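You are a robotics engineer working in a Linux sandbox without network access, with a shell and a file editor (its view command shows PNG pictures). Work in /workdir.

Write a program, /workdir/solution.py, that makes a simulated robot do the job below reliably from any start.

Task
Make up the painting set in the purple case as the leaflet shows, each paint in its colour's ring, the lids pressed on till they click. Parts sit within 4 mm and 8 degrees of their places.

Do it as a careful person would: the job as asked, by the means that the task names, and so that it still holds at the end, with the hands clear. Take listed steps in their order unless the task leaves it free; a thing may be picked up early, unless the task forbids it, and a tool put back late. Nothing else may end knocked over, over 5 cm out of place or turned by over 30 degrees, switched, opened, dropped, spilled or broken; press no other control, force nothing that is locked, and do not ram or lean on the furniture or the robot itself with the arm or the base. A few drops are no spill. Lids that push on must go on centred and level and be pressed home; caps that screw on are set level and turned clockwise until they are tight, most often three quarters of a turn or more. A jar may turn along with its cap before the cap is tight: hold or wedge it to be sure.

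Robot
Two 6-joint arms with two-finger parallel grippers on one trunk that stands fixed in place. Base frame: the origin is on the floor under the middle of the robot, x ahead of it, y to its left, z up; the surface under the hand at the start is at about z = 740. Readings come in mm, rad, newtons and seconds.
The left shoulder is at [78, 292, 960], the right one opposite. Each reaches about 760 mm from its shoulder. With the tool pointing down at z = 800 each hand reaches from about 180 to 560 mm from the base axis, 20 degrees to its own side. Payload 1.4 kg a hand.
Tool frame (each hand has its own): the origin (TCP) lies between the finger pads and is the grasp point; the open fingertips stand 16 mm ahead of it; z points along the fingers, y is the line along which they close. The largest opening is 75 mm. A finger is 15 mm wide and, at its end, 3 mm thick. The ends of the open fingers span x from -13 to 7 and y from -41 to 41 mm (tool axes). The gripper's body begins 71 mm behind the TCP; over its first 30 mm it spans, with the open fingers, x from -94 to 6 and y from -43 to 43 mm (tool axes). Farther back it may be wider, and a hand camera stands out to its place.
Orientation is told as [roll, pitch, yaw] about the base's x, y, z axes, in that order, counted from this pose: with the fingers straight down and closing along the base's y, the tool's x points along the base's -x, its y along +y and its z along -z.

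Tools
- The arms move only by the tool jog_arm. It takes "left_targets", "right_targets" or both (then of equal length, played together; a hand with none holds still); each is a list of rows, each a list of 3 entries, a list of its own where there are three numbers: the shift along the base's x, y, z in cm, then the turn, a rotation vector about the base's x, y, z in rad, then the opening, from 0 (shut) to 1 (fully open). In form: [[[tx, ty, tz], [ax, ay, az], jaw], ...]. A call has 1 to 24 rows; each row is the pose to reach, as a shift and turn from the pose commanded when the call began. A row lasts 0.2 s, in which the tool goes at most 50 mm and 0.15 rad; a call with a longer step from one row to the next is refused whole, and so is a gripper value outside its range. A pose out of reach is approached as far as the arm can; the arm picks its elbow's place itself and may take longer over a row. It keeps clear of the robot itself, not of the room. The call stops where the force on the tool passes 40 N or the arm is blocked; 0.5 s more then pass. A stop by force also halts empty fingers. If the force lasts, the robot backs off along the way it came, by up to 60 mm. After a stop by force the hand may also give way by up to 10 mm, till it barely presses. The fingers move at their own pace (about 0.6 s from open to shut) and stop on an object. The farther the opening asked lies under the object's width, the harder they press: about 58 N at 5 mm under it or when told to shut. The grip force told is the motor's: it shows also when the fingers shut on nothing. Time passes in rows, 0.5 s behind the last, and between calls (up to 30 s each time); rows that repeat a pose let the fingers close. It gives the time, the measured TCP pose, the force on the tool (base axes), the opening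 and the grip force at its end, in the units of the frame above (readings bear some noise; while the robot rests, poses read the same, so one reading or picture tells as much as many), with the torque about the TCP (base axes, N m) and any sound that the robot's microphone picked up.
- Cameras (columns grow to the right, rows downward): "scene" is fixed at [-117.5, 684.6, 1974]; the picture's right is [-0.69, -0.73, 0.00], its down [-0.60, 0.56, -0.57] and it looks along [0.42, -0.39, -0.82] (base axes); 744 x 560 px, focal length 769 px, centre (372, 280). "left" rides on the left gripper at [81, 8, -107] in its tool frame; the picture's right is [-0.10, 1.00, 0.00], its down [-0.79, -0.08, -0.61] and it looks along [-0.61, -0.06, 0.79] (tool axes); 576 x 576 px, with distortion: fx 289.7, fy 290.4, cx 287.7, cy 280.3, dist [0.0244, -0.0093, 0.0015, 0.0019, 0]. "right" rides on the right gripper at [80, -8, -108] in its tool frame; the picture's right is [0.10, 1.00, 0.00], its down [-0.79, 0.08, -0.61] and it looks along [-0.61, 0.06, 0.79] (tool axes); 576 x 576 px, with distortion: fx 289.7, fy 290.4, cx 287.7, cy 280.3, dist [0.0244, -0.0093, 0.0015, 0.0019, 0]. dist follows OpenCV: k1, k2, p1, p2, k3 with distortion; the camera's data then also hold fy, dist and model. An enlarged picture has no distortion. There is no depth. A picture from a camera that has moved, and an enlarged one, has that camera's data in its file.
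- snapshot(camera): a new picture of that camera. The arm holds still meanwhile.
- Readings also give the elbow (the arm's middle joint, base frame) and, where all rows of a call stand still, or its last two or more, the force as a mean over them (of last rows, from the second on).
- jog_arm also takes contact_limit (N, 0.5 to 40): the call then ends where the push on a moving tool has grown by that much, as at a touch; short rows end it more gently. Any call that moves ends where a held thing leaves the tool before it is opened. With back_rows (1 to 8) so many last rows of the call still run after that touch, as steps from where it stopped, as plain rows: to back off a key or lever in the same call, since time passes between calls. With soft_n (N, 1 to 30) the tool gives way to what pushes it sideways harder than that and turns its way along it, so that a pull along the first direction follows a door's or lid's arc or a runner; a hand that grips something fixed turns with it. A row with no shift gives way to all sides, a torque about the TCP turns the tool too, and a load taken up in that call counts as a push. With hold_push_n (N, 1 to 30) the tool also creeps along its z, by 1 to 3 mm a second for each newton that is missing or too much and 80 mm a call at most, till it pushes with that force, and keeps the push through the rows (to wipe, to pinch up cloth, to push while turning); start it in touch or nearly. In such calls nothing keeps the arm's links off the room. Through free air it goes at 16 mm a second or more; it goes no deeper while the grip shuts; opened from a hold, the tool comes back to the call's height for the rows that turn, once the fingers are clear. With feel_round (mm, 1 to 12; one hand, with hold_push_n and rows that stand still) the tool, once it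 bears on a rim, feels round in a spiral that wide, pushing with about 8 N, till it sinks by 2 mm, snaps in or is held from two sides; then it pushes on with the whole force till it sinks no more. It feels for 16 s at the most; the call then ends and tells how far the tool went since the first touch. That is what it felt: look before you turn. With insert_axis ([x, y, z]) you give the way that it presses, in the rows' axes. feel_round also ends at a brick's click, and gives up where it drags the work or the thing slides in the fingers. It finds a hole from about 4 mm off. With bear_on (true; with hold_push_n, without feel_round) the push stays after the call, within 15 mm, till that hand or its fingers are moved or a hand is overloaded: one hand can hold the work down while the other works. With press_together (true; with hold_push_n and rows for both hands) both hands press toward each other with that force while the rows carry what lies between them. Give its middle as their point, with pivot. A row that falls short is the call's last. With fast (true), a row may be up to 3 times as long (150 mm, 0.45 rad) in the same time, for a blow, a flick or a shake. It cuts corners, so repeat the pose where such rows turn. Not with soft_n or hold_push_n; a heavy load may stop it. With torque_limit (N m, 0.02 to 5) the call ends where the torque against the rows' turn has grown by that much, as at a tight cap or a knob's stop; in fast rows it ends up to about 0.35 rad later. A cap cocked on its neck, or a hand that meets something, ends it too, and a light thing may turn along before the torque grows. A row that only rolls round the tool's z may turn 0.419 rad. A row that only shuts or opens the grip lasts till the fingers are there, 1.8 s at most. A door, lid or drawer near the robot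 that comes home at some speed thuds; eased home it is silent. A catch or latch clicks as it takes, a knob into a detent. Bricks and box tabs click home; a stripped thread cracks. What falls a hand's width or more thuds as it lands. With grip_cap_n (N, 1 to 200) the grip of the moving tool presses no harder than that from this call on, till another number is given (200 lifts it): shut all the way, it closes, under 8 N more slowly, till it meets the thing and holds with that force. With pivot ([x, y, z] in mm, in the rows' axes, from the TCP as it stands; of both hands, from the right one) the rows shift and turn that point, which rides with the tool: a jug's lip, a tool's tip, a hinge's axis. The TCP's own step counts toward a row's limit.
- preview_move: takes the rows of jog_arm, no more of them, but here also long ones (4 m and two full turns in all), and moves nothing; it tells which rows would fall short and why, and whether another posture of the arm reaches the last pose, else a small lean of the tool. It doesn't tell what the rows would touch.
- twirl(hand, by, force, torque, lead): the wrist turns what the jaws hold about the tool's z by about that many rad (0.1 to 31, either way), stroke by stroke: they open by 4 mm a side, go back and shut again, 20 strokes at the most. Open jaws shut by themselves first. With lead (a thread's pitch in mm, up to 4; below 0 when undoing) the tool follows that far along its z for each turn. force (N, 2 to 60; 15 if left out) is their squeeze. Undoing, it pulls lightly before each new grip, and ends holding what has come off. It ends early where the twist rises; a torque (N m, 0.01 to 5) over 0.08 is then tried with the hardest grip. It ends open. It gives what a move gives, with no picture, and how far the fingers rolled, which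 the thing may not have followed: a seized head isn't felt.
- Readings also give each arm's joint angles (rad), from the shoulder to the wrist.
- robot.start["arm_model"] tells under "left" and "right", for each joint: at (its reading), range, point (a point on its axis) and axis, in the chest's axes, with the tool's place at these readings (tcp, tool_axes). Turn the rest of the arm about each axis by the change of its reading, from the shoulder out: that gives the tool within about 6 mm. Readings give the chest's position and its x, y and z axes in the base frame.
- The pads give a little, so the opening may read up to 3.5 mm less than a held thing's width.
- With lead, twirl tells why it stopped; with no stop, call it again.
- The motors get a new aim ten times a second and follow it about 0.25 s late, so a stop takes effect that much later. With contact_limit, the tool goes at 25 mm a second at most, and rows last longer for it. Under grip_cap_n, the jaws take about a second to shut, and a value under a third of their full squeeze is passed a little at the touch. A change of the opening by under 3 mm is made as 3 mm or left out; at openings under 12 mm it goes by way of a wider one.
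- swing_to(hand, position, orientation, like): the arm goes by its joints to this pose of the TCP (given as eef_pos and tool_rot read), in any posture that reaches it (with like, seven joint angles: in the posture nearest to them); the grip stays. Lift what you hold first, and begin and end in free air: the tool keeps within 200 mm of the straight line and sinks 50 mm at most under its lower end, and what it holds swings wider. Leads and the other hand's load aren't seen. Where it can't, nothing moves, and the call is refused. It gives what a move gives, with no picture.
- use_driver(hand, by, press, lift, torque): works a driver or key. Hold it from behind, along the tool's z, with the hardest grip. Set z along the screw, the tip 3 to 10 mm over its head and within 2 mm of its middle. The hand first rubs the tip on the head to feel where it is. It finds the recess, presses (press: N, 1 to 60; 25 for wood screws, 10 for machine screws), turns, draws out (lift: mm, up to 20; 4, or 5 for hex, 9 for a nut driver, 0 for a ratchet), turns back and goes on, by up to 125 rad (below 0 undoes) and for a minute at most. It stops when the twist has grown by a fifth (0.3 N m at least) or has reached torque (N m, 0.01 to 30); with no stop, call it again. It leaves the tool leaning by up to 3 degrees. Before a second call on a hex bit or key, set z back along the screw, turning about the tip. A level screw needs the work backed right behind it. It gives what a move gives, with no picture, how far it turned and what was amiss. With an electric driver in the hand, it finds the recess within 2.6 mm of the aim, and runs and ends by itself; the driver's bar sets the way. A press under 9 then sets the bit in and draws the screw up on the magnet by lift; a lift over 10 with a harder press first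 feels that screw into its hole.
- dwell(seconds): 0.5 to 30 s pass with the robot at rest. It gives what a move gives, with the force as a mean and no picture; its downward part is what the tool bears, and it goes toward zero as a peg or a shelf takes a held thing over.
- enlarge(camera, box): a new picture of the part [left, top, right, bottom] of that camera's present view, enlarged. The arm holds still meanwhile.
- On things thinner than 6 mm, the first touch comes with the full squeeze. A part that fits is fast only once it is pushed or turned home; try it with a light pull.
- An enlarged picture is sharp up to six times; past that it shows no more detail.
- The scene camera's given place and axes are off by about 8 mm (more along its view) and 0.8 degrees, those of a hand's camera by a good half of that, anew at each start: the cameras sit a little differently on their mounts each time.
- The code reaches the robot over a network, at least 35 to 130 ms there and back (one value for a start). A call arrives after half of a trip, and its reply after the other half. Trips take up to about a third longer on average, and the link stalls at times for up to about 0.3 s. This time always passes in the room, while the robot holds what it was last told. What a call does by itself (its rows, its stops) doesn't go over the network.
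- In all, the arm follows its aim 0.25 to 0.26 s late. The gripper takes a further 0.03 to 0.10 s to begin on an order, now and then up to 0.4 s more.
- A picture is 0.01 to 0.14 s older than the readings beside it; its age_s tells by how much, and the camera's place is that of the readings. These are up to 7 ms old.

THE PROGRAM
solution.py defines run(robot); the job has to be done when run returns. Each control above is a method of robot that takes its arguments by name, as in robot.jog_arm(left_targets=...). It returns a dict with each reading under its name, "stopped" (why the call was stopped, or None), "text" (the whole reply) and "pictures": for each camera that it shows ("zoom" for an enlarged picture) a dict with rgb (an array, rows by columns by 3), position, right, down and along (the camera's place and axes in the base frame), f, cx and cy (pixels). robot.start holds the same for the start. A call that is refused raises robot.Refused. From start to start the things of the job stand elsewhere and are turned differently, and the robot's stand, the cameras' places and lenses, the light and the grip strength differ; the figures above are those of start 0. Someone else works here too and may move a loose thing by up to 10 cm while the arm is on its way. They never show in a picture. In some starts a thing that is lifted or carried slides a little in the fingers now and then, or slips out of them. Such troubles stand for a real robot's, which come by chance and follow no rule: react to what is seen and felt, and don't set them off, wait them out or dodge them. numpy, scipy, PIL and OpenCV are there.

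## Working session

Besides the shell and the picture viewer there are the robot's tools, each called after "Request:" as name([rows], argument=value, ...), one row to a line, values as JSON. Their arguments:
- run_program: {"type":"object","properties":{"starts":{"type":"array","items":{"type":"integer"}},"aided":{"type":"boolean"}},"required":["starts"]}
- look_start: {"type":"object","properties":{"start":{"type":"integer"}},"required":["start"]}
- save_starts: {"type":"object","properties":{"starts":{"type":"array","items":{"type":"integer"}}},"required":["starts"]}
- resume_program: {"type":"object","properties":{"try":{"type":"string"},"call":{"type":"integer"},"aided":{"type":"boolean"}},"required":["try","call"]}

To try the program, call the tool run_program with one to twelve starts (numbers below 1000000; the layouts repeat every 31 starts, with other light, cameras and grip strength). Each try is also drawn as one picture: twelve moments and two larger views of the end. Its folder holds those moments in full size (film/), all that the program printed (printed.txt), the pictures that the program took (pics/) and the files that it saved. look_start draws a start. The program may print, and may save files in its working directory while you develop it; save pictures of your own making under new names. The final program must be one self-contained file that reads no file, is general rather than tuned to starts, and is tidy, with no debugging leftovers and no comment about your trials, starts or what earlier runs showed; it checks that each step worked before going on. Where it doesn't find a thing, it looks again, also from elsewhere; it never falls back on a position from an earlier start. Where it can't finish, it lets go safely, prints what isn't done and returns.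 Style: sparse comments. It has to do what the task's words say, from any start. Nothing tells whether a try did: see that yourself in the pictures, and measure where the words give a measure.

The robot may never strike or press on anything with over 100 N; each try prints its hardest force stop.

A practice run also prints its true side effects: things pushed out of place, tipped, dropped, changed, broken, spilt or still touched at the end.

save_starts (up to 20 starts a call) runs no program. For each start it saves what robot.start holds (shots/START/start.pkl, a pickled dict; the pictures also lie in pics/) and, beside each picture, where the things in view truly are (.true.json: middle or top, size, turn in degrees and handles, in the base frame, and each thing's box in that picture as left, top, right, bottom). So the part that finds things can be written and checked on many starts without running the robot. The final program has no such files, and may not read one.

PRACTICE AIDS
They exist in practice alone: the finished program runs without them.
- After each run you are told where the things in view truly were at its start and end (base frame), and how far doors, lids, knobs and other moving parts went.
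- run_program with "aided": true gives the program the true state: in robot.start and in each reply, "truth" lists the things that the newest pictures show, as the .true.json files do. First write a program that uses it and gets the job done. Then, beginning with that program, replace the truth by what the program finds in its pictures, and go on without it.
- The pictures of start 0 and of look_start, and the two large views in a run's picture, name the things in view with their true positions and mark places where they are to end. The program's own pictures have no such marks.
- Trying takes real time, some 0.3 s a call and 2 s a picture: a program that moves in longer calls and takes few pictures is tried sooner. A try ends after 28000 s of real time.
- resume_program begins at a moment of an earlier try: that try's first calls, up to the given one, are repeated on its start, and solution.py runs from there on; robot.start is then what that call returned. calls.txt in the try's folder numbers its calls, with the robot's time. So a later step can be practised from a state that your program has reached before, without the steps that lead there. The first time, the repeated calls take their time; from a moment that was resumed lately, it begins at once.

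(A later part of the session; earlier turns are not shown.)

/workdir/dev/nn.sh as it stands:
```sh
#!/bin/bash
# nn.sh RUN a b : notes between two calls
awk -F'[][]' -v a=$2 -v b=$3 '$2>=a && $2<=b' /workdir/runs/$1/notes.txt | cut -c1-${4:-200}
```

```bash
cd /workdir; bash dev/nn.sh 024_start10 40 160 190
```

```text
[40] scan scene lost ['star', 'butterfly', 'daisy', 'frog', 'heart', 'paw', 'yellow', 'green', 'blue', 'pink', 'lid', 'lid', 'lid', 'lid', 'brush', 'brush']
[40] scan scene lost ['star', 'butterfly', 'daisy', 'paw', 'yellow', 'green', 'blue', 'pink', 'lid', 'lid', 'lid', 'lid', 'brush', 'brush']
[40] scan scene lost ['star', 'butterfly', 'daisy', 'yellow', 'green', 'blue', 'pink', 'lid', 'lid', 'lid', 'lid']
[40] scan scene lost ['star', 'butterfly', 'daisy', 'lid', 'lid']
[40] scan scene lost ['star', 'daisy', 'lid']
[40] scan scene lost ['lid']
[40] scan scene lost ['lid']
[40] scan scene lost ['lid']
[40] scan scene lost ['lid']
[43] scan right lost ['lid']
[46] closer lid [340.4 -55.8 737.5] 0.97 ('lid', np.float64(0.99287883420881))
[46] scan right lost []
[46] PLAN star [681.5 594.7] left 63.00 None 6.15
[51] lying star [ 3.2  0.5 -0.4] 739.60 0.91 0.93 1.00
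[52] lying star [-0.  -0.1  0.1] 739.70 0.92 0.92 1.00
[52] PLAN star [684.7 595.1] left 63.00 None 7.09
[54] confirm star [ 0.5  0.6 -0.1] [-0.6 -0.2  0.1] 0.95 0.68 1.00
[54] around [-0.9  1.4 -0.9] 0.89 [ 0.1 -0.4  0. ] miss [-1.3  0.7 -0.7] [ 0.8 -0.2  1.2]
[56] confirm star [ 1.3  1.7 -0.2] [ 0.4 -0.  -0. ] 0.94 0.66 0.68
[56] DRAG star tool [ -6.9 -12.4  -2.9] part [ -6.4 -10.4  -0.2   0.4  -0.   -0. ]
[58] confirm star [1.  1.2 0.1] [-0.7  0.6 -0.8] 0.94 0.68 0.68
[58] DRAG star tool [-15.9 -23.6  -3. ] part [-15.7 -21.9   0.1  -0.7   0.6  -0.8]
[60] confirm star [ 1.3  1.1 -0. ] [-0.7  0.7 -1. ] 0.81 0.69 0.68
[60] DRAG star tool [-24.2 -33.9  -3.1] part [-24.1 -32.2  -0.   -0.7   0.7  -1. ]
[61] PLAN star [661.1 563.6] left 52.00 star 8.29
[64] lying star [-1.2  0.8  0.9] 740.43 0.92 0.91 1.00
[65] lying star [-0.3 -0.2  0.2] 740.65 0.93 0.93 1.00
[65] PLAN star [659.6 564.1] left 52.00 star 8.03
[67] confirm star [ 0.9  1.4 -1. ] [-0.1 -0.2 -1.4] 0.69 0.56 1.00
[67] around [ 0.6  1.7 -0.9] 1.13 [ 0.1 -0.3 -1.4] miss [-0.1  0.1  0.1] [1.2 0.3 1.9]
[68] gripped 40.40 41.37 22.90
[69] in hand [ 0.4  0.1 -0.2] [-0.4 -0.   0.9] 0.66 0.45 0
[69] sides [2.7 4.9]
[72] in hand [-0.1  0.2  0.1] [-0.1 -0.1  0.2] 0.85 0.70 0
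[73] case left 267 0.75 0.96
[74] EDGE star off [ 2.6 -2.2  2.5] [-0.  -0.  -0.4] miss [ 1.  -0.4  1.8] u [ 0.5 -0.9] end [12.5 -1.2  9.1] [-0.7 -3.4 -0.2]
[74] sides [inf 4.7]
[76] in hand [-2.   3.  -2.1] [-3.7  0.3  0.7] 0.63 0.58 2
[77] no case left 85 0.40
[80] case scene 721 0.83 0.07
[80] sides [inf  3.]
[82] in hand [ 2.  -0.5  0.2] [0.4 2.8 7.4] 0.75 0.70 3
[83] case left 138 0.64 0.63
[85] in hand [-0.1  0.3 -0. ] [0.2 0.1 0.2] 0.70 0.70 0
[86] case left 108 0.55 1.01
[87] EDGE star off [ 1.5 -3.2  2.9] [-0.7 -0.6 -0. ] miss [ 1.3 -1.1  2. ] u [-0.5  0.9] end [ 0.7 -4.2 -0.1] [-0.8 -0.8 -0.3]
[87] sides [inf 3.2]
[89] in hand [-3.3  6.9  0.7] [ 0.3 -0.2  1.4] 0.61 0.73 7
[90] case left 108 0.56 1.32
[92] in hand [-2.1  4.2 -0.2] [ 1.6  0.2 -0.2] 0.69 0.76 3
[93] case left 86 0.50 0.47
[94] EDGE star off [ 3.3 -3.3  5. ] [-1.7 -0.7 -0.3] miss [1.4 0.1 3.3] u [-0.4  0.9] end [ -3.2   0.9 -12.1] [0.1 1.  0.1]
[96] case left 222 0.65 0.65
[96] seated star [-3.2 -1.8  0.8] [-1.7  3.1  2.9] 0.28 1.00
[98] case left 724 0.93 1.33
[98] seated star [ 0.  -0.6  0.1] [-0.  -0.2  0.7] 0.10 1.00
[100] case left 688 0.94 0.71
[100] seated star [-0.4 -3.2 -0.4] [ 0.3 -0.9  0.1] 0.15 1.00
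[103] case left 674 0.73 1.22
[103] seated star [-0.5 -0.5  0. ] [-0.1 -0.3  3.1] 0.15 1.00
[103] SETBACK star it does not show in its place
[106] scan left lost ['star']
[106] seated star [1.3 0.2 0.4] [-0.7 -0.8  2.3] 0.23 1.00
[107] closer star [638.4  89.2 756.4] 0.98 ('star', np.float64(0.9432581792133476))
[107] PLAN daisy [505.  622.9] left 27.00 daisy 0.47
[109] SETBACK daisy it is not where it was
[113] closer daisy [435.1 608.5 739.2] 0.89 ('daisy', np.float64(0.919896229923432))
[113] scan left lost []
[113] PLAN daisy [434.9 608.1] left 0.00 daisy 0.04
[115] lying daisy [ 1.2  1.4 -0.5] 739.22 0.92 0.92 1.00
[116] lying daisy [-0.1 -0.  -0.1] 739.10 0.93 0.94 1.00
[116] PLAN daisy [435.9 609.4] left 0.00 daisy 0.06
[118] confirm daisy [-0.4  0.  -0.2] [-0.7 -0.4 -0. ] 0.85 0.69 1.00
[118] around [-1.9 -1.1 -1.2] -2.14 [ 0.  -0.1  0.1] miss [-1.4 -1.1 -1.1] [0.6 0.6 1.8]
[119] gripped 42.00 43.18 21.90
[120] in hand [-0.3  0.5 -0. ] [-0.8 -0.5  0.4] 0.87 0.68 2
[120] sides [0.2 0.9]
[123] in hand [-0.   0.   0.1] [0.3 0.  0. ] 0.93 0.77 0
[124] case left 420 0.79 0.99
[125] EDGE daisy off [-0.3 -0.9  0.2] [-0.6 -0.1  0.2] miss [-0.  -0.7  0.8] u [0.1 1. ] end [-0.   0.1 -7.9] [-0.3 -0.2  0.1]
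[127] case left 469 0.81 0.78
[127] seated daisy [ 0.4 -0.9  0.3] [0.5 0.3 0.7] 0.96 1.00
[127] PLAN paw [369.6 564.7] left 0.00 paw 0.00
[129] lying paw [ 2.1  1.2 -1.4] 738.55 0.91 0.92 1.00
[130] lying paw [-0.1 -0.   0.4] 738.91 0.91 0.92 1.00
[130] PLAN paw [371.6 565.8] left 0.00 paw 0.00
[132] confirm paw [-0.7  0.3  0. ] [-0.3 -0.2  0.1] 0.80 0.58 1.00
[132] around [0.4 1.5 0.9] 0.83 [ 0.  -0.3  0.1] miss [1.1 1.3 0.9] [0.2 0.3 0.4]
[133] gripped 39.80 40.86 21.00
[134] in hand [ 1.   0.1 -0.8] [-0.4 -0.3  0.5] 0.78 0.61 1
[134] sides [-0.3  0.3]
[138] in hand [-0.1 -0.1 -0.2] [-0.4  0.4  0.2] 0.81 0.67 0
[139] case left 325 0.95 0.68
[140] EDGE paw off [ 0.6 -1.4  2.8] [ 0.7 -1.1 -0.5] miss [ 1.1 -0.8  2.2] u [-0.4 -0.9] end [-0.9 -0.5 -5.7] [0.7 0.1 0. ]
[142] case left 376 0.88 0.63
[142] seated paw [ 0.1 -0.7 -0.6] [-1.8  0.3 -0.9] 0.91 1.00
[142] PLAN heart [333.5 299.1] left 19.00 heart 0.16
[144] lying heart [-0.2  1.   1.1] 741.07 0.92 0.92 1.00
[145] lying heart [-0.  0. -0.] 741.06 0.95 0.94 1.00
[145] PLAN heart [333.3 300.1] left 19.00 heart 0.16
[147] confirm heart [-0.7  1.   0.2] [-0.1 -0.3 -0.2] 0.94 0.68 1.00
[147] around [1.1 0.7 0.9] 1.05 [-0.  -0.1 -0.3] miss [ 1.8 -0.4  0.7] [ 0.2 -0.3  0.4]
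[148] gripped 53.40 54.76 20.40
[149] in hand [-0.1 -0.3  0.1] [-0.3 -0.2 -0.1] 0.97 0.76 0
[149] sides [inf 0.2]
[150] STOP hest position: [0.1, -0.1, 960.0]
[151] SETBACK heart stopped in row 5 (left hand): 
[154] in hand [-0.7  0.2  0.4] [ 0.2 -0.2 -0.1] 0.00 0.03 0
[160] case scene 709 0.85 0.06
```

View /workdir/runs/024_start10/film.png

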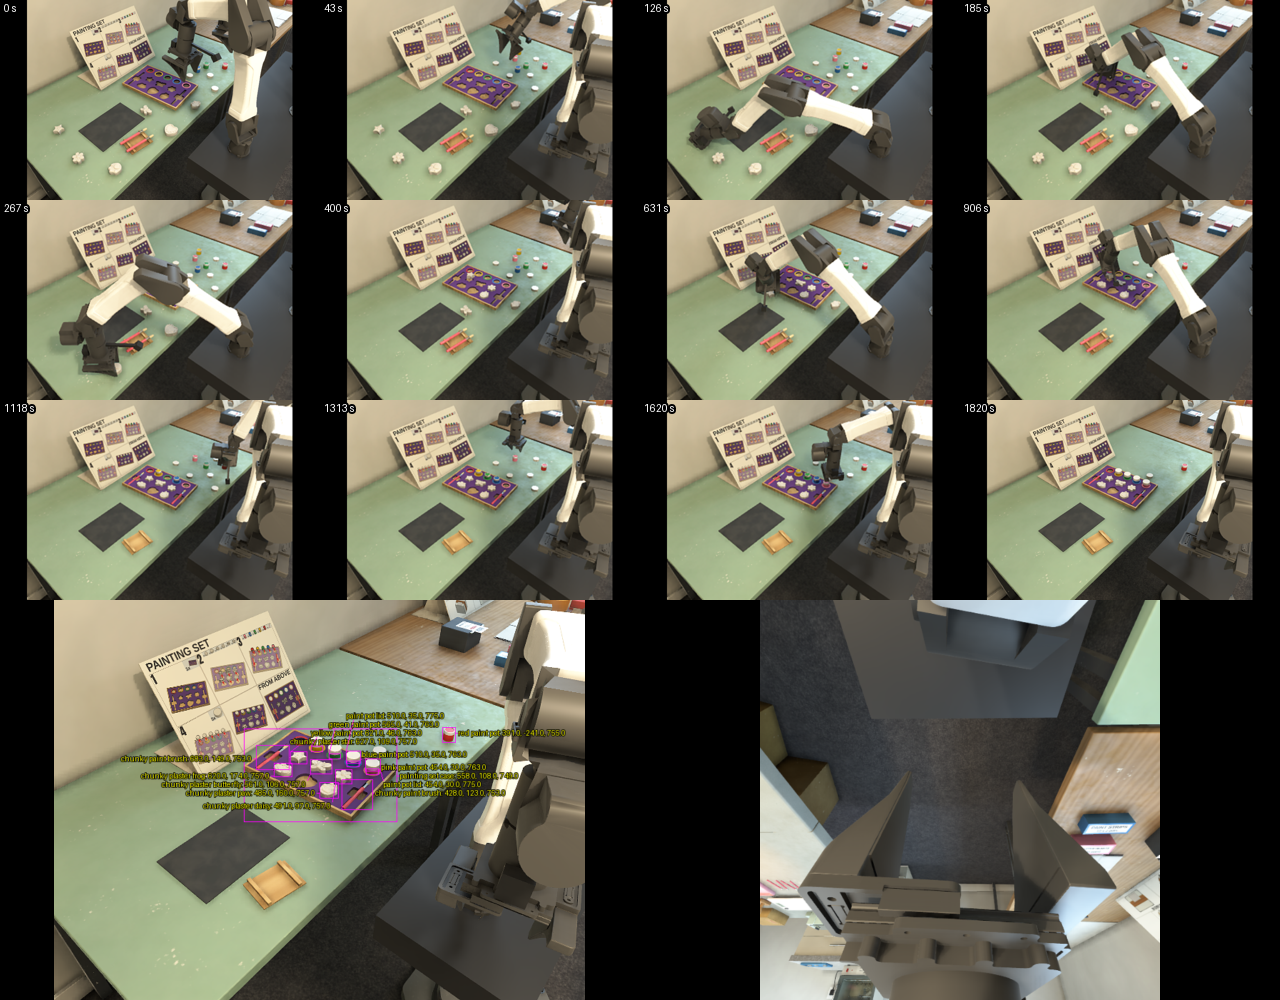

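```bash
cd /workdir && ls && ls dev src && wc -l src/*.py && cat src/10_base.py src/50_rig.py
```

```text
cache
dev
pics
runs
shots
solution.py
src
start0
dev:
__pycache__
build.py
bx.py
c1.py
c2.py
c3.py
c4.py
c5.py
c6.py
c7.py
cal.pkl
cam.py
cl.py
common.py
core.py
d1.py
drv.py
ds.py
e1.py
e2.py
e3.py
e4.py
e5.py
e6.py
e7.py
ed.py
ed_.py
f1.py
far.py
ff.py
fing.pkl
g1.py
gs.py
head.py
ih.py
ih2.py
ih3.py
k1.py
k2.py
k3.py
kin.py
l1.py
l2.py
l3.py
l4.py
l5.py
l6.py
l7.py
lf.py
lim.py
lw.py
ly.py
m1.py
m2.py
m3.py
m4.py
m5.py
mkshapes.py
mont.py
nn.sh
oor.py
p1.py
p2.py
p3.py
p4.py
p5.py
pk.py
plot.py
pockets.pkl
pp.py
q1.py
rec.py
rp.py
src_018
src_022
src_old
st.py
sv.py
tail.py
tm.py
tr.py
x_drag.py
z1.py
z2.py
z3.py

src:
10_base.py
15_shapes.py
20_view.py
30_case.py
35_gripper.py
36_parts.py
40_arm.py
50_rig.py
55_world.py
57_plan.py
60_sight.py
70_job.py
   124 src/10_base.py
    30 src/15_shapes.py
   152 src/20_view.py
   145 src/30_case.py
    75 src/35_gripper.py
   353 src/36_parts.py
   165 src/40_arm.py
   188 src/50_rig.py
   183 src/55_world.py
   226 src/57_plan.py
   204 src/60_sight.py
   455 src/70_job.py
  2300 total
import contextlib
import copy
import itertools

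import numpy as np
import cv2
from scipy.optimize import least_squares
from scipy.spatial.transform import Rotation

TABLE = 740.0
SIDE = {"left": 1.0, "right": -1.0}
DOWN = np.diag([-1.0, 1.0, -1.0])
DEG = np.pi / 180
UP = np.array([0.0, 0.0, 1.0])


def turn(axis, a):
    R = np.zeros(np.shape(a) + (3, 3))
    i, j = (axis + 1) % 3, (axis + 2) % 3
    R[..., axis, axis] = 1
    R[..., i, i] = R[..., j, j] = np.cos(a)
    R[..., j, i], R[..., i, j] = np.sin(a), -np.sin(a)
    return R


def rx(a):
    return turn(0, a)


def ry(a):
    return turn(1, a)


def rz(a):
    return turn(2, a)


def expm(v):
    return cv2.Rodrigues(np.asarray(v, float))[0]


def logm(R):
    return Rotation.from_matrix(R).as_rotvec()


def vec(*parts):
    return np.stack(np.broadcast_arrays(*parts), -1).astype(float)


def pose(p=(0, 0, 0), R=np.eye(3)):
    T = np.zeros(np.broadcast_shapes(np.shape(p)[:-1], R.shape[:-2]) + (4, 4))
    T[..., :3, :3], T[..., :3, 3], T[..., 3, 3] = R, p, 1
    return T


def flat(x, y, yaw=0.0, z=TABLE):
    return pose(vec(x, y, z), rz(yaw))


def raised(T, dz):
    return pose(vec(0, 0, dz)) @ T


def inv(T):
    R = T[..., :3, :3].swapaxes(-1, -2)
    return pose(-(R @ T[..., :3, 3:])[..., 0], R)


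def apply(T, P):
    if T.ndim == 2:
        return np.asarray(P) @ T[:3, :3].T + T[:3, 3]
    return np.asarray(P) @ T[..., :3, :3].swapaxes(-1, -2) + T[..., None, :3, 3]


def nudged(T, x):
    """T shifted by x[:3] and turned about its own origin by x[3:], both in the outer frame."""
    return pose(T[:3, 3] + x[:3], expm(x[3:]) @ T[:3, :3])


def between(A, B):
    return np.r_[B[:3, 3] - A[:3, 3], logm(B[:3, :3] @ A[:3, :3].T)]


def yaw_of(T):
    return np.arctan2(T[..., 1, 0] - T[..., 0, 1], T[..., 0, 0] + T[..., 1, 1])


def wrap(a, period=2 * np.pi):
    return (a + period / 2) % period - period / 2


def norm(v):
    return np.linalg.norm(v, axis=-1)


def unit(v):
    return v / (norm(v)[..., None] + 1e-12)


def lifted(P, z):
    return np.c_[P, np.broadcast_to(z, len(P))]


def circle(r, n=48):
    a = np.arange(n) * 2 * np.pi / n
    return r * np.c_[np.cos(a), np.sin(a)]


def resample(P, step):
    Q = np.r_[P, P[:1]]
    s = np.r_[0, np.cumsum(norm(np.diff(Q, axis=0)))]
    t = np.linspace(0, s[-1], int(round(s[-1] / step)), endpoint=False)
    return np.c_[np.interp(t, s, Q[:, 0]), np.interp(t, s, Q[:, 1])]


def outward(P):
    t = unit(np.roll(P, -1, 0) - np.roll(P, 1, 0))
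    return np.c_[t[:, 1], -t[:, 0]]


def outline(text):
    return np.array(text.split(), float).reshape(-1, 2) / 10




class Setback(Exception):
    """A step did not turn out as planned."""


class Refusal(Setback):
    pass


class Rig:
    """Moves the arms and takes pictures in true, calibrated coordinates.

    The joints are soft: they stop short of their aim by LAG, and a force is made by aiming past the pose.
    Each joint is brought to a fine pose from one known side, from SLACK away."""
    LAG = np.array([2.8, 8.0, 3.0, 2.0, 3.5, 3.0]) / 1000
    SLACK = np.array([14.0, 26.0, 18.0, 18.0, 14.0, 14.0]) / 1000
    CREEP = np.array([1, 0.6, 0.35, 0.17, 0.05, 0])
    GIVE = 1 / np.array([80.0, 75.0, 80.0, 10.0, 10.0, 10.0]) + FLEX

    def __init__(self, robot):
        self.robot, self.pictures, self.clicks = robot, robot.start["pictures"], 0
        self.take(robot.start)
        self.aim, self.jaw = dict(self.read), dict.fromkeys(SIDE, 75.0)
        self.white = {name: View(picture).white for name, picture in self.pictures.items()}
        self.cal = Calibration({hand: inv(self.read[hand]) @ given_pose(self.pictures[hand]) for hand in SIDE})
        self.way, self.miss = np.ones(6), np.zeros(6)

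    def take(self, state):
        self.state = state
        turns = {hand: Rotation.from_euler("xyz", state[hand + "_tool_rot"]).as_matrix() for hand in SIDE}
        self.read = {hand: pose(state[hand + "_eef_pos"], turns[hand] @ DOWN) for hand in SIDE}

    def order(self, control, arguments):
        try:
            self.take(control(**arguments))
        except self.robot.Refused as refusal:
            raise Refusal(f"a move was refused: {refusal}")
        self.clicks += "snap" in self.state["text"]
        return self.state["stopped"]

    def settle(self, hand, stop=None):
        """Takes the aim back to where the arm stands, as a move that was cut short leaves it unknown."""
        self.aim[hand] = self.read[hand]
        with contextlib.suppress(Refusal):
            self.order(self.robot.swing_to, self.posture(hand, inverse(hand, self.aim[hand])[0]))
        if stop:
            raise Setback(stop)

    def q(self, hand):
        return np.delete(self.state[hand + "_joint angles"], 2)

    def opening(self, hand):
        return self.state[hand + "_opening"]

    def tool(self, hand):
        q = self.q(hand)
        return self.cal.tool(hand, q) @ inv(forward(hand, q)) @ self.read[hand]

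    def sent(self, hand):
        return inverse(hand, self.aim[hand])[0]

    def joints(self, hand, T, least=0.3):
        """Joint angles for tool poses, drawn in to keep `least` mm of reach and the wrist's range, and off the trunk."""
        q, spare = self.cal.joints(hand, T)
        inward = unit((root(hand) - T[..., :3, 3]) * [1, 1, 0])
        shift = inward * (least - spare).clip(0)[..., None] + vec(crowding(forward(hand, q)), 0, 0)
        for _ in range(8):
            q = self.cal.joints(hand, pose(shift) @ T)[0]
            shift = shift + inward * 130 * (q[..., 3:4] - HIGH[3]).clip(0)
        return q.clip(LOW, HIGH)

    @staticmethod
    def posture(hand, q):
        T = forward(hand, q)
        return dict(hand=hand, position=T[:3, 3].tolist(), like=np.insert(q, 2, 0).tolist(),
                    orientation=Rotation.from_matrix(T[:3, :3] @ DOWN).as_euler("xyz").tolist())

    def go(self, hand, q):
        """Goes to a posture through free air, row by row where a swing is refused."""
        try:
            stop = self.order(self.robot.swing_to, self.posture(hand, q))
        except Refusal:
            note("SWING REFUSED")  # dev
            return self.play(hand, np.linspace(self.sent(hand), q, 16))
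        self.aim[hand] = forward(hand, q)
        if stop:
            self.settle(hand, stop)

    def play(self, hand, rows, jaws=None, **options):
        """Goes through rows of joint angles."""
        jaws = np.broadcast_to(self.jaw[hand] if jaws is None else jaws, len(rows)).clip(0, 75)
        todo = list(zip(forward(hand, np.clip(rows, LOW, HIGH)), jaws))
        while todo:
            first, aim, targets = self.aim[hand], self.aim[hand], []
            while todo and len(targets) < 24 and norm(between(first, aim)[3:]) < 2.3:
                x, self.jaw[hand] = between(aim, todo[0][0]), todo[0][1]
                steps = int(max(norm(x[:3]) / 49.5, norm(x[3:]) / 0.145)) + 1
                aim, todo = nudged(aim, x / steps), todo[steps == 1:]
                x = between(first, aim)
                targets.append([(x[:3] / 10).tolist(), x[3:].tolist(), float(self.jaw[hand] / 75)])
            stop = self.order(self.robot.jog_arm, {hand + "_targets": targets, **options})
            self.aim[hand] = aim
            if stop or "out of reach" in self.state["text"]:
                note("STOP" if stop else "OUT OF REACH", self.state["text"][-200:])  # dev
                self.settle(hand, stop)

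    def route(self, hand, stations, step):
        """Rows from the present command through true tool poses, eased in and out at each."""
        rows, share = [self.sent(hand)], np.linspace(0, 1, 41)
        stations = [self.tool(hand)] + list(stations)
        room = [np.clip(self.cal.joints(hand, T)[1], 0.3, 12) for T in stations]
        room[1:-1] = np.maximum(room[1:-1], min(room[0], room[-1]) + 2)
        for A, B, ends in zip(stations, stations[1:], zip(room, room[1:])):
            q = self.joints(hand, sweep(hand, A, B, len(share)), np.interp(share, (0, 1), ends))
            lead = np.where((len(rows) == 1) & (abs(q[20] - q[0]) > 0.005), np.sign(q[20] - q[0]) * self.LAG, rows[-1] - q[0])
            q = (q + (1 - share[:, None]) ** 2 * lead).clip(LOW, HIGH)
            dense = forward(hand, q)
            moves = np.array([between(S, T) for S, T in zip(dense, dense[1:])])
            cost = np.max([norm(moves[:, :3]) / step, norm(moves[:, 3:]) / 0.14, abs(np.diff(q, axis=0)).max(1) / 0.18], 0)
            cost = np.r_[0, np.cumsum(cost + 1e-6)]
            k = np.arange(int(cost[-1] + 2.2)) + 0.5
            marks = np.cumsum(np.minimum(np.minimum(k, k[::-1]) / 2.2, 1))
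            rows += list(vec(*[np.interp(marks / marks[-1] * cost[-1], cost, c) for c in q.T]))
        return np.array(rows[1:])

    def move(self, hand, *stations, jaw=None, step=45.0, rest=0):
        rows = self.route(hand, stations, step)
        self.play(hand, np.r_[rows, np.tile(rows[-1], (rest, 1))], jaw)

    def arrive(self, hand, *stations, jaw=None, step=45.0):
        """Creeps onto the last pose from the sides that a descent from there keeps, and notes what it misses."""
        q = self.joints(hand, raised(stations[-1], np.array([0, -10])))
        self.way = np.where(q[1] - q[0] < -0.002, -1, 1)
        rows = self.route(hand, stations, step)
        blend = np.linspace(0, 1, min(len(rows), 4) + 1)[1:, None]
        rows[-len(blend):] += blend * self.way * (self.LAG - self.SLACK)
        self.play(hand, np.r_[rows, q[0] + self.way * (self.LAG - self.SLACK * self.CREEP[:, None])], jaw)
        self.miss = between(self.tool(hand), self.cal.tool(hand, q[0])) * [0.7, 0.7, 0.7, 0, 0, 0]

    def descent(self, hand, T, top):
        """Rows that come straight down onto T from `top` mm above it, after `arrive`."""
        heights = np.r_[top + np.array([0, 0, -0.5, -1.5, -3]), np.linspace(top - 5, 2, max(int(top / 9), 1) + 1), 0.5, 0]
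        fade = np.r_[1, self.CREEP, np.zeros(len(heights))][:len(heights), None]
        return self.joints(hand, raised(nudged(T, self.miss), heights)) + self.way * (self.LAG - self.SLACK * fade)

    def led(self, rows):
        """Rows that go on from a descent, each joint led by its lag in the way that it turns."""
        way, out = self.way, []
        for before, q in zip(rows, rows[1:]):
            way = np.where(abs(q - before) > 0.002, np.sign(q - before), way)
            out.append(q + way * self.LAG)
        return np.array(out)

    def push(self, hand, q, point, force):
        """The change of aim that makes a point of the tool bear on things with this force, in N."""
        lever = (forward(hand, q + 1e-4 * np.eye(6)) - forward(hand, q)) @ np.r_[point, 1] / 0.1
        return self.GIVE * (np.asarray(force) @ lever[:, :3].T)

    def grip(self, hand, force):
        """Shuts the fingers with the aim taken back to where the arm stands, as their motion frees its joints."""
        self.play(hand, [inverse(hand, self.read[hand])[0]] * 2, [self.jaw[hand], 0], grip_cap_n=force)

    def look(self, name, box=None):
        height, width = self.pictures[name]["rgb"].shape[:2]
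        reply = self.robot.enlarge(camera=name, box=[float(b) for b in (box or (0, 0, width, height))])
        view = View(reply["pictures"]["zoom"], name, self.white[name])
        self.white[name] = view.white
        if name == "scene":
            for hand in SIDE:
                hide_arm(view, self.cal.camera(view), self.cal.base(hand) @ np.array(links(hand, self.q(hand))))
        else:
            view.q, view.opening = self.q(name), self.opening(name)
            self.read[name] = view.given @ inv(self.cal.mounts[name])
            hide_gripper(view, self.cal.mount(name), 1.5)
        return view

    def look_at(self, name, points):
        """An enlarged picture that takes in these points."""
        p = self.pictures[name]
        cam = nudged(given_pose(p), self.cal.of("scene")) if name == "scene" else \
            self.tool(name) @ self.cal.mount(name)
        v = apply(inv(cam), points)
        size = np.array(p["rgb"].shape[1::-1])
        u = (p["f"] * v[:, :2] / np.maximum(v[:, 2:], 1) + [p["cx"], p["cy"]]).clip(0, size)
        half = size / 2 * max((np.ptp(u, axis=0) / size).max(), 1 / 6)
        middle = ((u.max(0) + u.min(0)) / 2).clip(half, size - half)
        return self.look(name, [*(middle - half), *(middle + half)])
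```

```bash
cd /workdir && cat src/70_job.py
```

```text
STEPS = (list(FIGURES), ["brush"], list(PAINTS), ["lid"])
GRIP = 25.0
HOVER, POISE = 45.0, 12.0
# How a part is edged in: tipped by so many degrees, so many mm short of the wall, then pushed to it with so many N.
EDGING = {"brush": (3.0, 2.5, 0.8), "lid": (7.0, -2.0, -0.8), "other": (8.0, 2.5, 1.0)}
# Row by row: mm below the mouth, and the shares of the tip, the shortfall and the push.
STROKE = np.array([[1.5, 1, 1, 0], [2, 1, 0.4, 0.5], [2.5, 1, 0, 1], [2.5, 1, 0, 1], [4, 0.9, 0, 1], [6, 0.7, 0, 0.9],
                   [8, 0.45, 0, 0.8], [9, 0.2, 0, 0.6], [10, 0.05, 0, 0.3], [10, 0, 0, 0]])


def ready(hand):
    return pose((320, 300 * SIDE[hand], 930), attitude(0, 10 * DEG))


def mouth(model):
    """How far above its end a part meets its place."""
    return 9.5 if model.name == "lid" else FOAM - FLOOR


def tipped(T, u, shift, degrees):
    """T shifted along the level direction u, with its edge on that side tipped down."""
    return nudged(T, np.r_[shift * u, degrees * DEG * np.cross(UP, u)])


def succeeds(label, action, *arguments):
    try:
        action(*arguments)
    except Setback as setback:
        print(f"{label}: {setback}")
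        note("SETBACK", label, str(setback)[:30])  # dev
        return False
    return True


class Job:
    """One arm works at a time; `held` is the pose in its tool frame of what it holds."""

    def __init__(self, robot):
        self.rig = Rig(robot)
        self.cal = self.rig.cal
        self.world = World(self.cal)
        self.sight = Sight(self.rig, self.world)
        self.planner = Planner(self.world)
        self.hand, self.held, self.first_case = None, None, None

    # Getting about

    def use(self, hand):
        """Brings this arm out over the table, or none, and the other out of its way."""
        if self.hand not in (None, hand):
            self.travel(ready(self.hand))
            self.rig.go(self.hand, PARKED)
            self.hand = None
        if hand != self.hand:
            self.hand = hand
            self.rig.go(hand, self.cal.joints(hand, ready(hand))[0])

    def stations(self, T, part=None, jaw=0.0):
        """The way up, across and down to a tool pose, no higher than needed."""
        hand, here = self.hand, self.rig.tool(self.hand)
        P = self.planner.points(hand, np.eye(4), max(self.rig.opening(hand), jaw))
        if part:
            P = np.r_[P, apply(self.held, body_points(part.model))]
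        H = cv2.dilate(self.world.heights(part), disc(6))
        for detour, z in itertools.product((False, True), np.arange(TABLE + 20, TABLE + 200, 7.0)):
            tops = [raised(S, max(z - S[2, 3], 0)) for S in (here, T)]
            if detour:
                tops.insert(1, sweep(hand, *tops, 3)[1])
                tops[1][0, 3] = 380
            way = np.concatenate([sweep(hand, A, B, 40) for A, B in zip(tops, tops[1:])])
            if self.world.clearance(H, apply(self.cal.tool(hand, self.rig.joints(hand, way)), P)).min() > 14:
                break
        return tops[int(tops[0][2, 3] < here[2, 3] + 1):] + [T] * int(tops[-1][2, 3] > T[2, 3] + 1)

    def travel(self, T, rest=0):
        self.rig.move(self.hand, *self.stations(T, jaw=75), jaw=75, rest=rest)

    def rise(self, height, jaw=None):
        rig, hand = self.rig, self.hand
        rig.play(hand, np.r_[[rig.sent(hand)] * 2, rig.route(hand, [raised(rig.tool(hand), height)], 15)], jaw)

    # Looking

    def close_up(self, model, T, margin=1.5):
        return self.rig.look_at(self.hand, apply(T, body_points(model) * [margin, margin, 1]))

    def vantage(self, hand, xy, distance, heading, tilt):
        """A tool pose within reach from which a spot shows clear of the fingers, or None."""
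        target, mount = np.r_[xy, TABLE], self.cal.mount(hand)
        d, H = target - root(hand), self.world.heights()
        for f, lean, more in itertools.product((1, 0.7, 0.4), (0, 12, -12, 24, -24), (0, 40)):
            R = attitude(np.arctan2(d[1], d[0]) + heading * f * DEG, (tilt + lean) * DEG)
            T = pose(target - R @ apply(mount, (distance + more) * unit(np.array([0, -0.42, 1]))), R)
            q, spare = self.cal.joints(hand, T)
            free = T[2, 3] > TABLE + 110 and self.world.clearance(H, self.planner.points(hand, T, 75.0)) > 40
            free &= norm((T[:3, 3] - root(hand))[:2]) > 200 and (T @ mount)[0, 3] > 140
            if free and spare > 12 and (abs(q - (LOW + HIGH) / 2) < (HIGH - LOW) / 2 - 0.03).all():
                return T
        return None

    def overlook(self, xy, heading=0):
        """A picture of a spot from a hand above it, or None."""
        for hand in sorted(SIDE, key=lambda h: norm(root(h)[:2] - xy) - 200 * (h == self.hand)):
            T = self.vantage(hand, xy, 300, heading, 15)
            if T is not None:
                self.use(hand)
                self.travel(T, rest=4)
                return self.rig.look(hand)
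        return None

    def spot_case(self, view):
        """Looks for the case anywhere in a view."""
        T = view and find_case(view, self.cal.camera(view))
        if T is None:
            return False
        self.cal.x[40:], self.first_case = (T[0, 3], T[1, 3], yaw_of(T)), T
        self.cal.loosen_case(40)
        closer = self.rig.look_at(view.name, self.sight.case_corners())
        return self.sight.case(closer, self.sight.bodies(), rough=True) is not None

    def locate_case(self):
        self.use(None)
        if not (self.spot_case(self.rig.look("scene")) or
                any(self.spot_case(self.overlook(np.array([420.0, y]))) for y in (0, 200, -200))):
            raise Setback("the case was not found")

    def calibrate(self, hand):
        self.use(hand)
        fingers = 0
        for heading, tilt, distance in ((0, 20, 360), (70, 10, 300), (35, 45, 330), (-35, 45, 330), (-70, 10, 300)):
            T = self.vantage(hand, self.cal.case()[:2, 3], distance, heading, tilt)
            if T is not None:
                self.rig.move(hand, T, rest=4)
                view = self.rig.look(hand)
                if self.sight.case(view, rough=True) is None:
                    self.spot_case(view)
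                fingers += fingers < 2 and self.sight.fingers(view)

    def survey(self):
        """Looks over the table with the scene camera, tile by tile."""
        self.use(None)
        world, size = self.world, np.array([240.0, 440.0])
        lows = [np.array([x, y]) for x in 130 + size[0] * np.arange(3) for y in -610 + size[1] * np.arange(3)]
        views = [self.rig.look_at("scene", rectangle(-55, size[0] + 55, -55, size[1] + 55) + [*low, TABLE]) for low in lows]
        world.seen[:] = False
        for view in views + [self.rig.look("scene")] * (world.leaflet is None):
            world.chart(view, self.cal.camera(view))
        if world.leaflet is None:
            world.find_leaflet()
        for view, low in zip(views, lows):
            self.sight.scan(view, low - 70, low + size + 70)

    def look_for(self, part, xy, heading=0):
        view = self.overlook(xy, heading)
        if view:
            self.world.chart(view, self.cal.camera(view))
            self.sight.scan(view, xy - 230, xy + 230)
            if part.pose is None:
                self.sight.seek(view, part, xy)
        return part.pose is not None

    def search(self, part):
        """Looks where the part was last, then from afar, then on the case and all over the table."""
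        if part.near is not None:
            if self.look_for(part, part.near) or self.look_for(part, part.near, 45):
                return
            self.survey()
        spots = [np.array([x, y], float) for x in (280, 470, 660) for y in (480, 200, -100, -400)]
        spots.sort(key=lambda xy: (0 if part.near is None else norm(xy - part.near)) - self.world.unseen(xy) / 10)
        if part.pose is None and not any(self.look_for(part, xy) for xy in spots + [self.cal.case()[:2, 3]]):
            part.setbacks += 2
            raise Setback("it was not found")

    def in_place(self, parts):
        """Those of the parts that show in their places, from one side or another."""
        seen = []
        for heading in (0, 50, -50):
            view = len(seen) < len(parts) and self.overlook(self.cal.case()[:2, 3], heading)
            if view and (self.sight.case(view, self.sight.bodies()) is not None or self.spot_case(view)):
                seen += [p for p in parts if p not in seen and self.sight.seated(view, p.model, p.place)]
        return seen

    # Taking

    def plan(self, part, before=None):
        move = self.planner.plan(part, self.world.places(part.model.name), self.hand, before)
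        if move is None:
            raise Setback("there is no way to take it")
        note("PLAN", part.model.name, part.xy, move.hand, np.arccos(-move.grasp[2, 2]) / DEG, move.place, move.cost)  # dev
        return move

    def approach(self, part):
        """Brings the open hand over the part and sights it there till it is seen at rest; gives the move to make."""
        move = self.plan(part)
        for _ in range(5):
            self.use(move.hand)
            first, hover, jaw = part.xy, raised(part.pose @ move.grasp, HOVER), max(move.opening, 50)
            self.rig.arrive(move.hand, *self.stations(hover, jaw=jaw), jaw=jaw)
            for margin in (3.0, 2.0, 2.0):
                last, T = part.pose, self.sight.lying(self.close_up(part.model, part.pose, margin), part)
                if T is None:
                    raise Setback("it is not where it was")
                part.pose = level(T)
                if margin < 3 and norm(between(last, part.pose)[:2]) < 2.5:
                    break
            else:
                continue
            move = self.plan(part, move if norm(part.xy - first) < 20 else None)
            off = between(hover, raised(part.pose @ move.grasp, HOVER))
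            if move.hand == self.hand and norm(off[:3]) < 12 and norm(off[3:]) < 6 * DEG:
                return move
        raise Setback("it does not lie still")

    def descend(self, part, move):
        """Comes down from the hover, and does so again while the hand is seen to be off its mark."""
        rig, hand, top, rows = self.rig, self.hand, HOVER, np.zeros((0, 6))
        for _ in range(3):
            T = part.pose @ move.grasp
            rig.play(hand, np.r_[rows, rig.descent(hand, T, top)], move.opening)
            seen = self.sight.in_jaws(self.close_up(part.model, part.pose), part)
            part.pose, tool = part.pose if seen is None else level(seen), rig.tool(hand)
            off = between(tool, part.pose @ move.grasp)
            across = off[:3] @ tool[:3, 1]
            note("around", off[:3], across, off[3:] / DEG, "miss", between(tool, T)[:3], rig.miss[:3])  # dev
            amiss = norm((off[:3] - across * tool[:3, 1]) * [1, 1, 1.3])
            if amiss < 2.6 and abs(across) < 4 and norm(off[3:]) < 7 * DEG:
                break
            rig.miss[:3] += 0.8 * between(tool, T)[:3].clip(-6, 6)
            top, rows = 30, rig.route(hand, [raised(tool, 30)], 15)

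    def pick(self, part, move):
        rig, hand = self.rig, self.hand
        rig.grip(hand, GRIP)
        note("gripped", rig.opening(hand), move.width, rig.state[hand + "_gripper_force"])  # dev
        if not -5 < rig.opening(hand) - move.width < 4:
            raise Setback("the fingers missed it")
        self.held = inv(rig.tool(hand)) @ part.pose
        self.held[1, 3] = inv(move.grasp)[1, 3]
        self.sight_hold(part)

    def sight_hold(self, part):
        """Takes note of how the part sits in the fingers; gives the picture, or None where it does not show."""
        view = self.close_up(part.model, self.rig.tool(self.hand) @ self.held)
        held = self.sight.in_hand(view, part, self.held)
        if held is None:
            return None
        self.held = held
        return view

    def drag(self, part, move):
        """Draws the part along in short strokes, for as long as it is seen to follow."""
        rig, hand = self.rig, self.hand
        T, first = raised(part.pose @ move.grasp, -move.GAP), part.pose
        for stroke in range(3):
            way = move.STROKE * (stroke + np.array([[0, 0, 0, 0, 0.15, 0.5, 0.85, 1, 1]]).T)
            bear = move.FORCE * (0.4 * (way > 0) * move.pull - UP)
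            bear[:2] *= 1 if stroke else np.array([[0], [0.5]])
            q = rig.joints(hand, pose(rig.miss[:3] + way * move.pull) @ T)
            rig.play(hand, rig.led(q + [rig.push(hand, row, (0, 0, 16), force) for row, force in zip(q, bear)]))
            part.pose = led = pose((rig.tool(hand) - T)[:3, 3] * [1, 1, 0]) @ first
            seen = self.sight.in_jaws(self.close_up(part.model, part.pose, 2), part)
            note("DRAG", part.model.name, "tool", (rig.tool(hand) - T)[:3, 3], "part", None if seen is None else between(first, seen) * [1, 1, 1, 57, 57, 57])  # dev
            if seen is not None:
                part.pose = flat(*seen[:2, 3], yaw_of(seen), first[2, 3])
            if seen is None or norm(between(led, seen)[:2]) > 7:
                break
        self.rise(40)
        if between(first, part.pose)[:3] @ move.pull < 5:
            raise Setback("it does not follow the fingertips")

    # Placing

    def carry(self, part, T):
        self.rig.arrive(self.hand, *self.stations(T @ inv(self.held), part), step=35)

    def release(self):
        self.held = None
        self.rise(40, self.rig.opening(self.hand) + RELEASE)

    def set_down(self, part, goal):
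        rig, hand = self.rig, self.hand
        self.carry(part, raised(goal, 20))
        self.sight_hold(part)
        rig.play(hand, rig.descent(hand, raised(goal, -3) @ inv(self.held), 23))
        part.pose = flat(*(rig.tool(hand) @ self.held)[:2, 3], yaw_of(goal), goal[2, 3])
        self.release()

    def low_side(self, part, move, tip, attempt):
        """The level direction, square to the grip, in which the part's leading edge is to lie, and its tip."""
        top, maps = raised(self.cal.case() @ move.goal, mouth(part.model)), self.planner.maps(part)
        ahead = unit(np.cross((top @ inv(self.held))[:3, 1], UP))
        drift = self.cal.case()[:3, 3] - self.first_case[:3, 3]
        bias = drift @ ahead / 10 + 2 * (part.model.name == "brush") * (ahead @ top[:3, 1])
        for tip in (tip, tip / 2, 0):
            T = np.array([raised(tipped(top, ahead, 0, tip * s), 2) for s in (1, -1)]) @ inv(self.held)
            costs = self.planner.strain(self.hand, T, move.width, maps, -1) + [bias, -bias]
            note("sides", costs)  # dev
            if np.isfinite(costs).any():
                return ahead * (1, -1)[costs.argsort()[attempt // 2 % 2 if costs.max() < 20 else 0]], tip
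        raise Setback("its place is out of reach with this hold")

    def edge_in(self, part, move, attempt, aside):
        """One try: dips the leading edge, slides it to the wall and levels the part as it sinks.

        Aims `aside` mm along the grip. Gives where the part has got to from the mouth of its place."""
        rig, hand, model = self.rig, self.hand, part.model
        tip, short, force = EDGING.get(model.name, EDGING["other"])
        top, (u, tip) = raised(move.goal, mouth(model)), self.low_side(part, move, tip, attempt)
        for _ in range(3):
            self.carry(part, raised(tipped(self.cal.case() @ top, u, -short, tip), POISE))
            view = self.sight_hold(part)
            if view is None:
                raise Setback("it does not show in the fingers")
            now = rig.tool(hand) @ self.held
            self.cal.loosen_case(1)
            case = self.sight.case(rig.look(hand), self.sight.bodies(part) + [(model, now)])
            if case is None:
                self.rise(80)
                if not any(self.spot_case(rig.look(name)) for name in ("scene", hand)):
                    raise Setback("the case is not where it was")
                return np.zeros(3)
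            off = between(now, raised(tipped(case @ top, u, -short, tip), POISE))
            if norm(off[:3]) < 7 and norm(off[3:]) < 6 * DEG:
                break
        end = self.sight.under_lid(view, case @ move.goal, now) if model.name == "lid" else case @ move.goal
        top = raised(end, mouth(model))
        goal = pose(aside * rig.tool(hand)[:3, 1] + 1.2 * (attempt >= 3) * rz(2.4 * attempt)[:, 0]) @ top
        T = np.array([raised(tipped(goal, u, -short * s, tip * t), -depth) for depth, t, s, _ in STROKE]) @ inv(self.held)
        q = rig.joints(hand, pose(rig.miss[:3]) @ T)
        q = q + rig.push(hand, q[0], self.held[:3, 3], force * STROKE[:, 3:] * u)
        rig.play(hand, np.r_[rig.descent(hand, T[0], POISE + STROKE[0, 0]), rig.led(q)])
        end = between(top, rig.tool(hand) @ self.held)
        note("EDGE", model.name, "off", off[:3], off[3:] / DEG, "miss", rig.miss[:3], "u", u[:2], "end", end[:3], end[3:] / DEG)  # dev
        return end[:3]

    def press(self, force):
        """Bears straight down on the held lid."""
        rig, hand = self.rig, self.hand
        bear = rig.push(hand, rig.q(hand), self.held[:3, 3], -force * UP)
        rows = rig.sent(hand) + np.array([0, 0, 0.3, 0.6, 0.85, 1, 1, 0.6, 0.25, 0])[:, None] * bear
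        note("PRESS", force)  # dev
        rig.play(hand, rows, 0, grip_cap_n=200)

    def insert(self, part, move):
        rig, lid, clicks = self.rig, part.model.name == "lid", self.rig.clicks
        aside = 0.0
        for attempt in range(6):
            end = self.edge_in(part, move, attempt, aside)
            sunk, aside = end[2] < -3.2, np.clip(aside - 0.6 * end @ rig.tool(self.hand)[:3, 1], -3, 3)
            for force in (22, 28, 34) if lid and sunk else ():
                if rig.clicks == clicks:
                    succeeds("lid", self.press, force)
            if rig.clicks > clicks if lid else sunk:
                break
        else:
            raise Setback("it does not go home")
        part.pose, part.place = self.cal.case() @ move.goal, move.place
        self.release()
        view = rig.look(self.hand)
        self.cal.loosen_case(2)
        self.sight.case(view, self.sight.bodies())
        if not (self.sight.seated(view, part.model, part.place) or lid or self.in_place([part])):
            part.lose()
            raise Setback("it does not show in its place")

    # The job

    def transfer(self, part):
        """Takes the part to its place, or a stage nearer to it."""
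        move = self.approach(part)
        part.tried.append((part.pose @ move.grasp)[:3, :3])
        self.descend(part, move)
        if isinstance(move, Drag):
            self.drag(part, move)
        elif move.place:
            self.pick(part, move)
            self.insert(part, move)
        else:
            self.pick(part, move)
            self.set_down(part, move.goal)
        part.tried.pop()

    def recover(self, part=None):
        """Lifts the hand clear and puts back what it still holds; the part is then to be looked for."""
        rig, hand = self.rig, self.hand
        if hand:
            if self.held is not None and rig.opening(hand) < 5:
                part.pose, self.held = level(rig.tool(hand) @ self.held), None
            self.rise(40, rig.opening(hand) + RELEASE if self.held is None else 0)
        if self.held is not None:
            self.set_down(part, self.planner.refuge(hand, part, self.held))
            self.locate_case()
        if part and not part.place:
            part.lose()

    def urgency(self, part):
        """Missing parts come first, then far ones, while the case is low, then those beside the arm in use."""
        if part.pose is None:
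            return -(part.setbacks // 3), np.inf
        return -(part.setbacks // 3), part.range * 10 if part.range > 640 else SIDE[self.hand or "left"] * part.xy[1]

    def work(self, part):
        if not succeeds(part.model.name, self.search if part.pose is None else self.transfer, part):
            part.setbacks += 1
            any(succeeds(part.model.name, self.recover, part) for _ in range(3))
            self.held = None

    def step(self, names):
        for _ in range(60):
            todo = [p for p in self.world.kit if p.model.name in names and not p.place and p.setbacks < 6]
            todo = [p for p in todo if self.world.places(p.model.name)]
            if todo:
                self.work(max(todo, key=self.urgency))

    def prepare(self):
        self.recover()
        for hand in SIDE:
            self.rig.go(hand, PARKED)
        self.hand = None
        self.locate_case()
        for hand in SIDE:
            self.calibrate(hand)
        self.survey()
        for part in self.world.kit:
            if part.pose is None:
                self.work(part)
        self.world.rests = [p.pose for p in self.world.loose("brush")]

    def review(self):
        """Looks the set over; what does not show in its place is to be done again."""
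        lidded = [p.place for p in self.world.parts if p.model.name == "lid"]
        parts = [p for p in self.world.parts if p.place and not (p.model.name in PAINTS and p.place in lidded)]
        amiss = set(parts) - set(self.in_place(parts))
        for part in amiss:
            if part.model.name != "lid":
                part.lose()
        if amiss:
            raise Setback("not seen in place: " + ", ".join(p.model.name for p in amiss))

    def run(self):
        if any(succeeds("start", self.prepare) for _ in range(3)):
            for _ in range(2):
                for names in STEPS:
                    self.step(names)
                if succeeds("review", self.review):
                    break
        any(succeeds("end", self.use, None) for _ in range(3))
        undone = [p.model.name for p in self.world.kit if not p.place]
        print("Not done: " + ", ".join(undone) if undone else "The set is made up.")


def run(robot):
    Job(robot).run()
```

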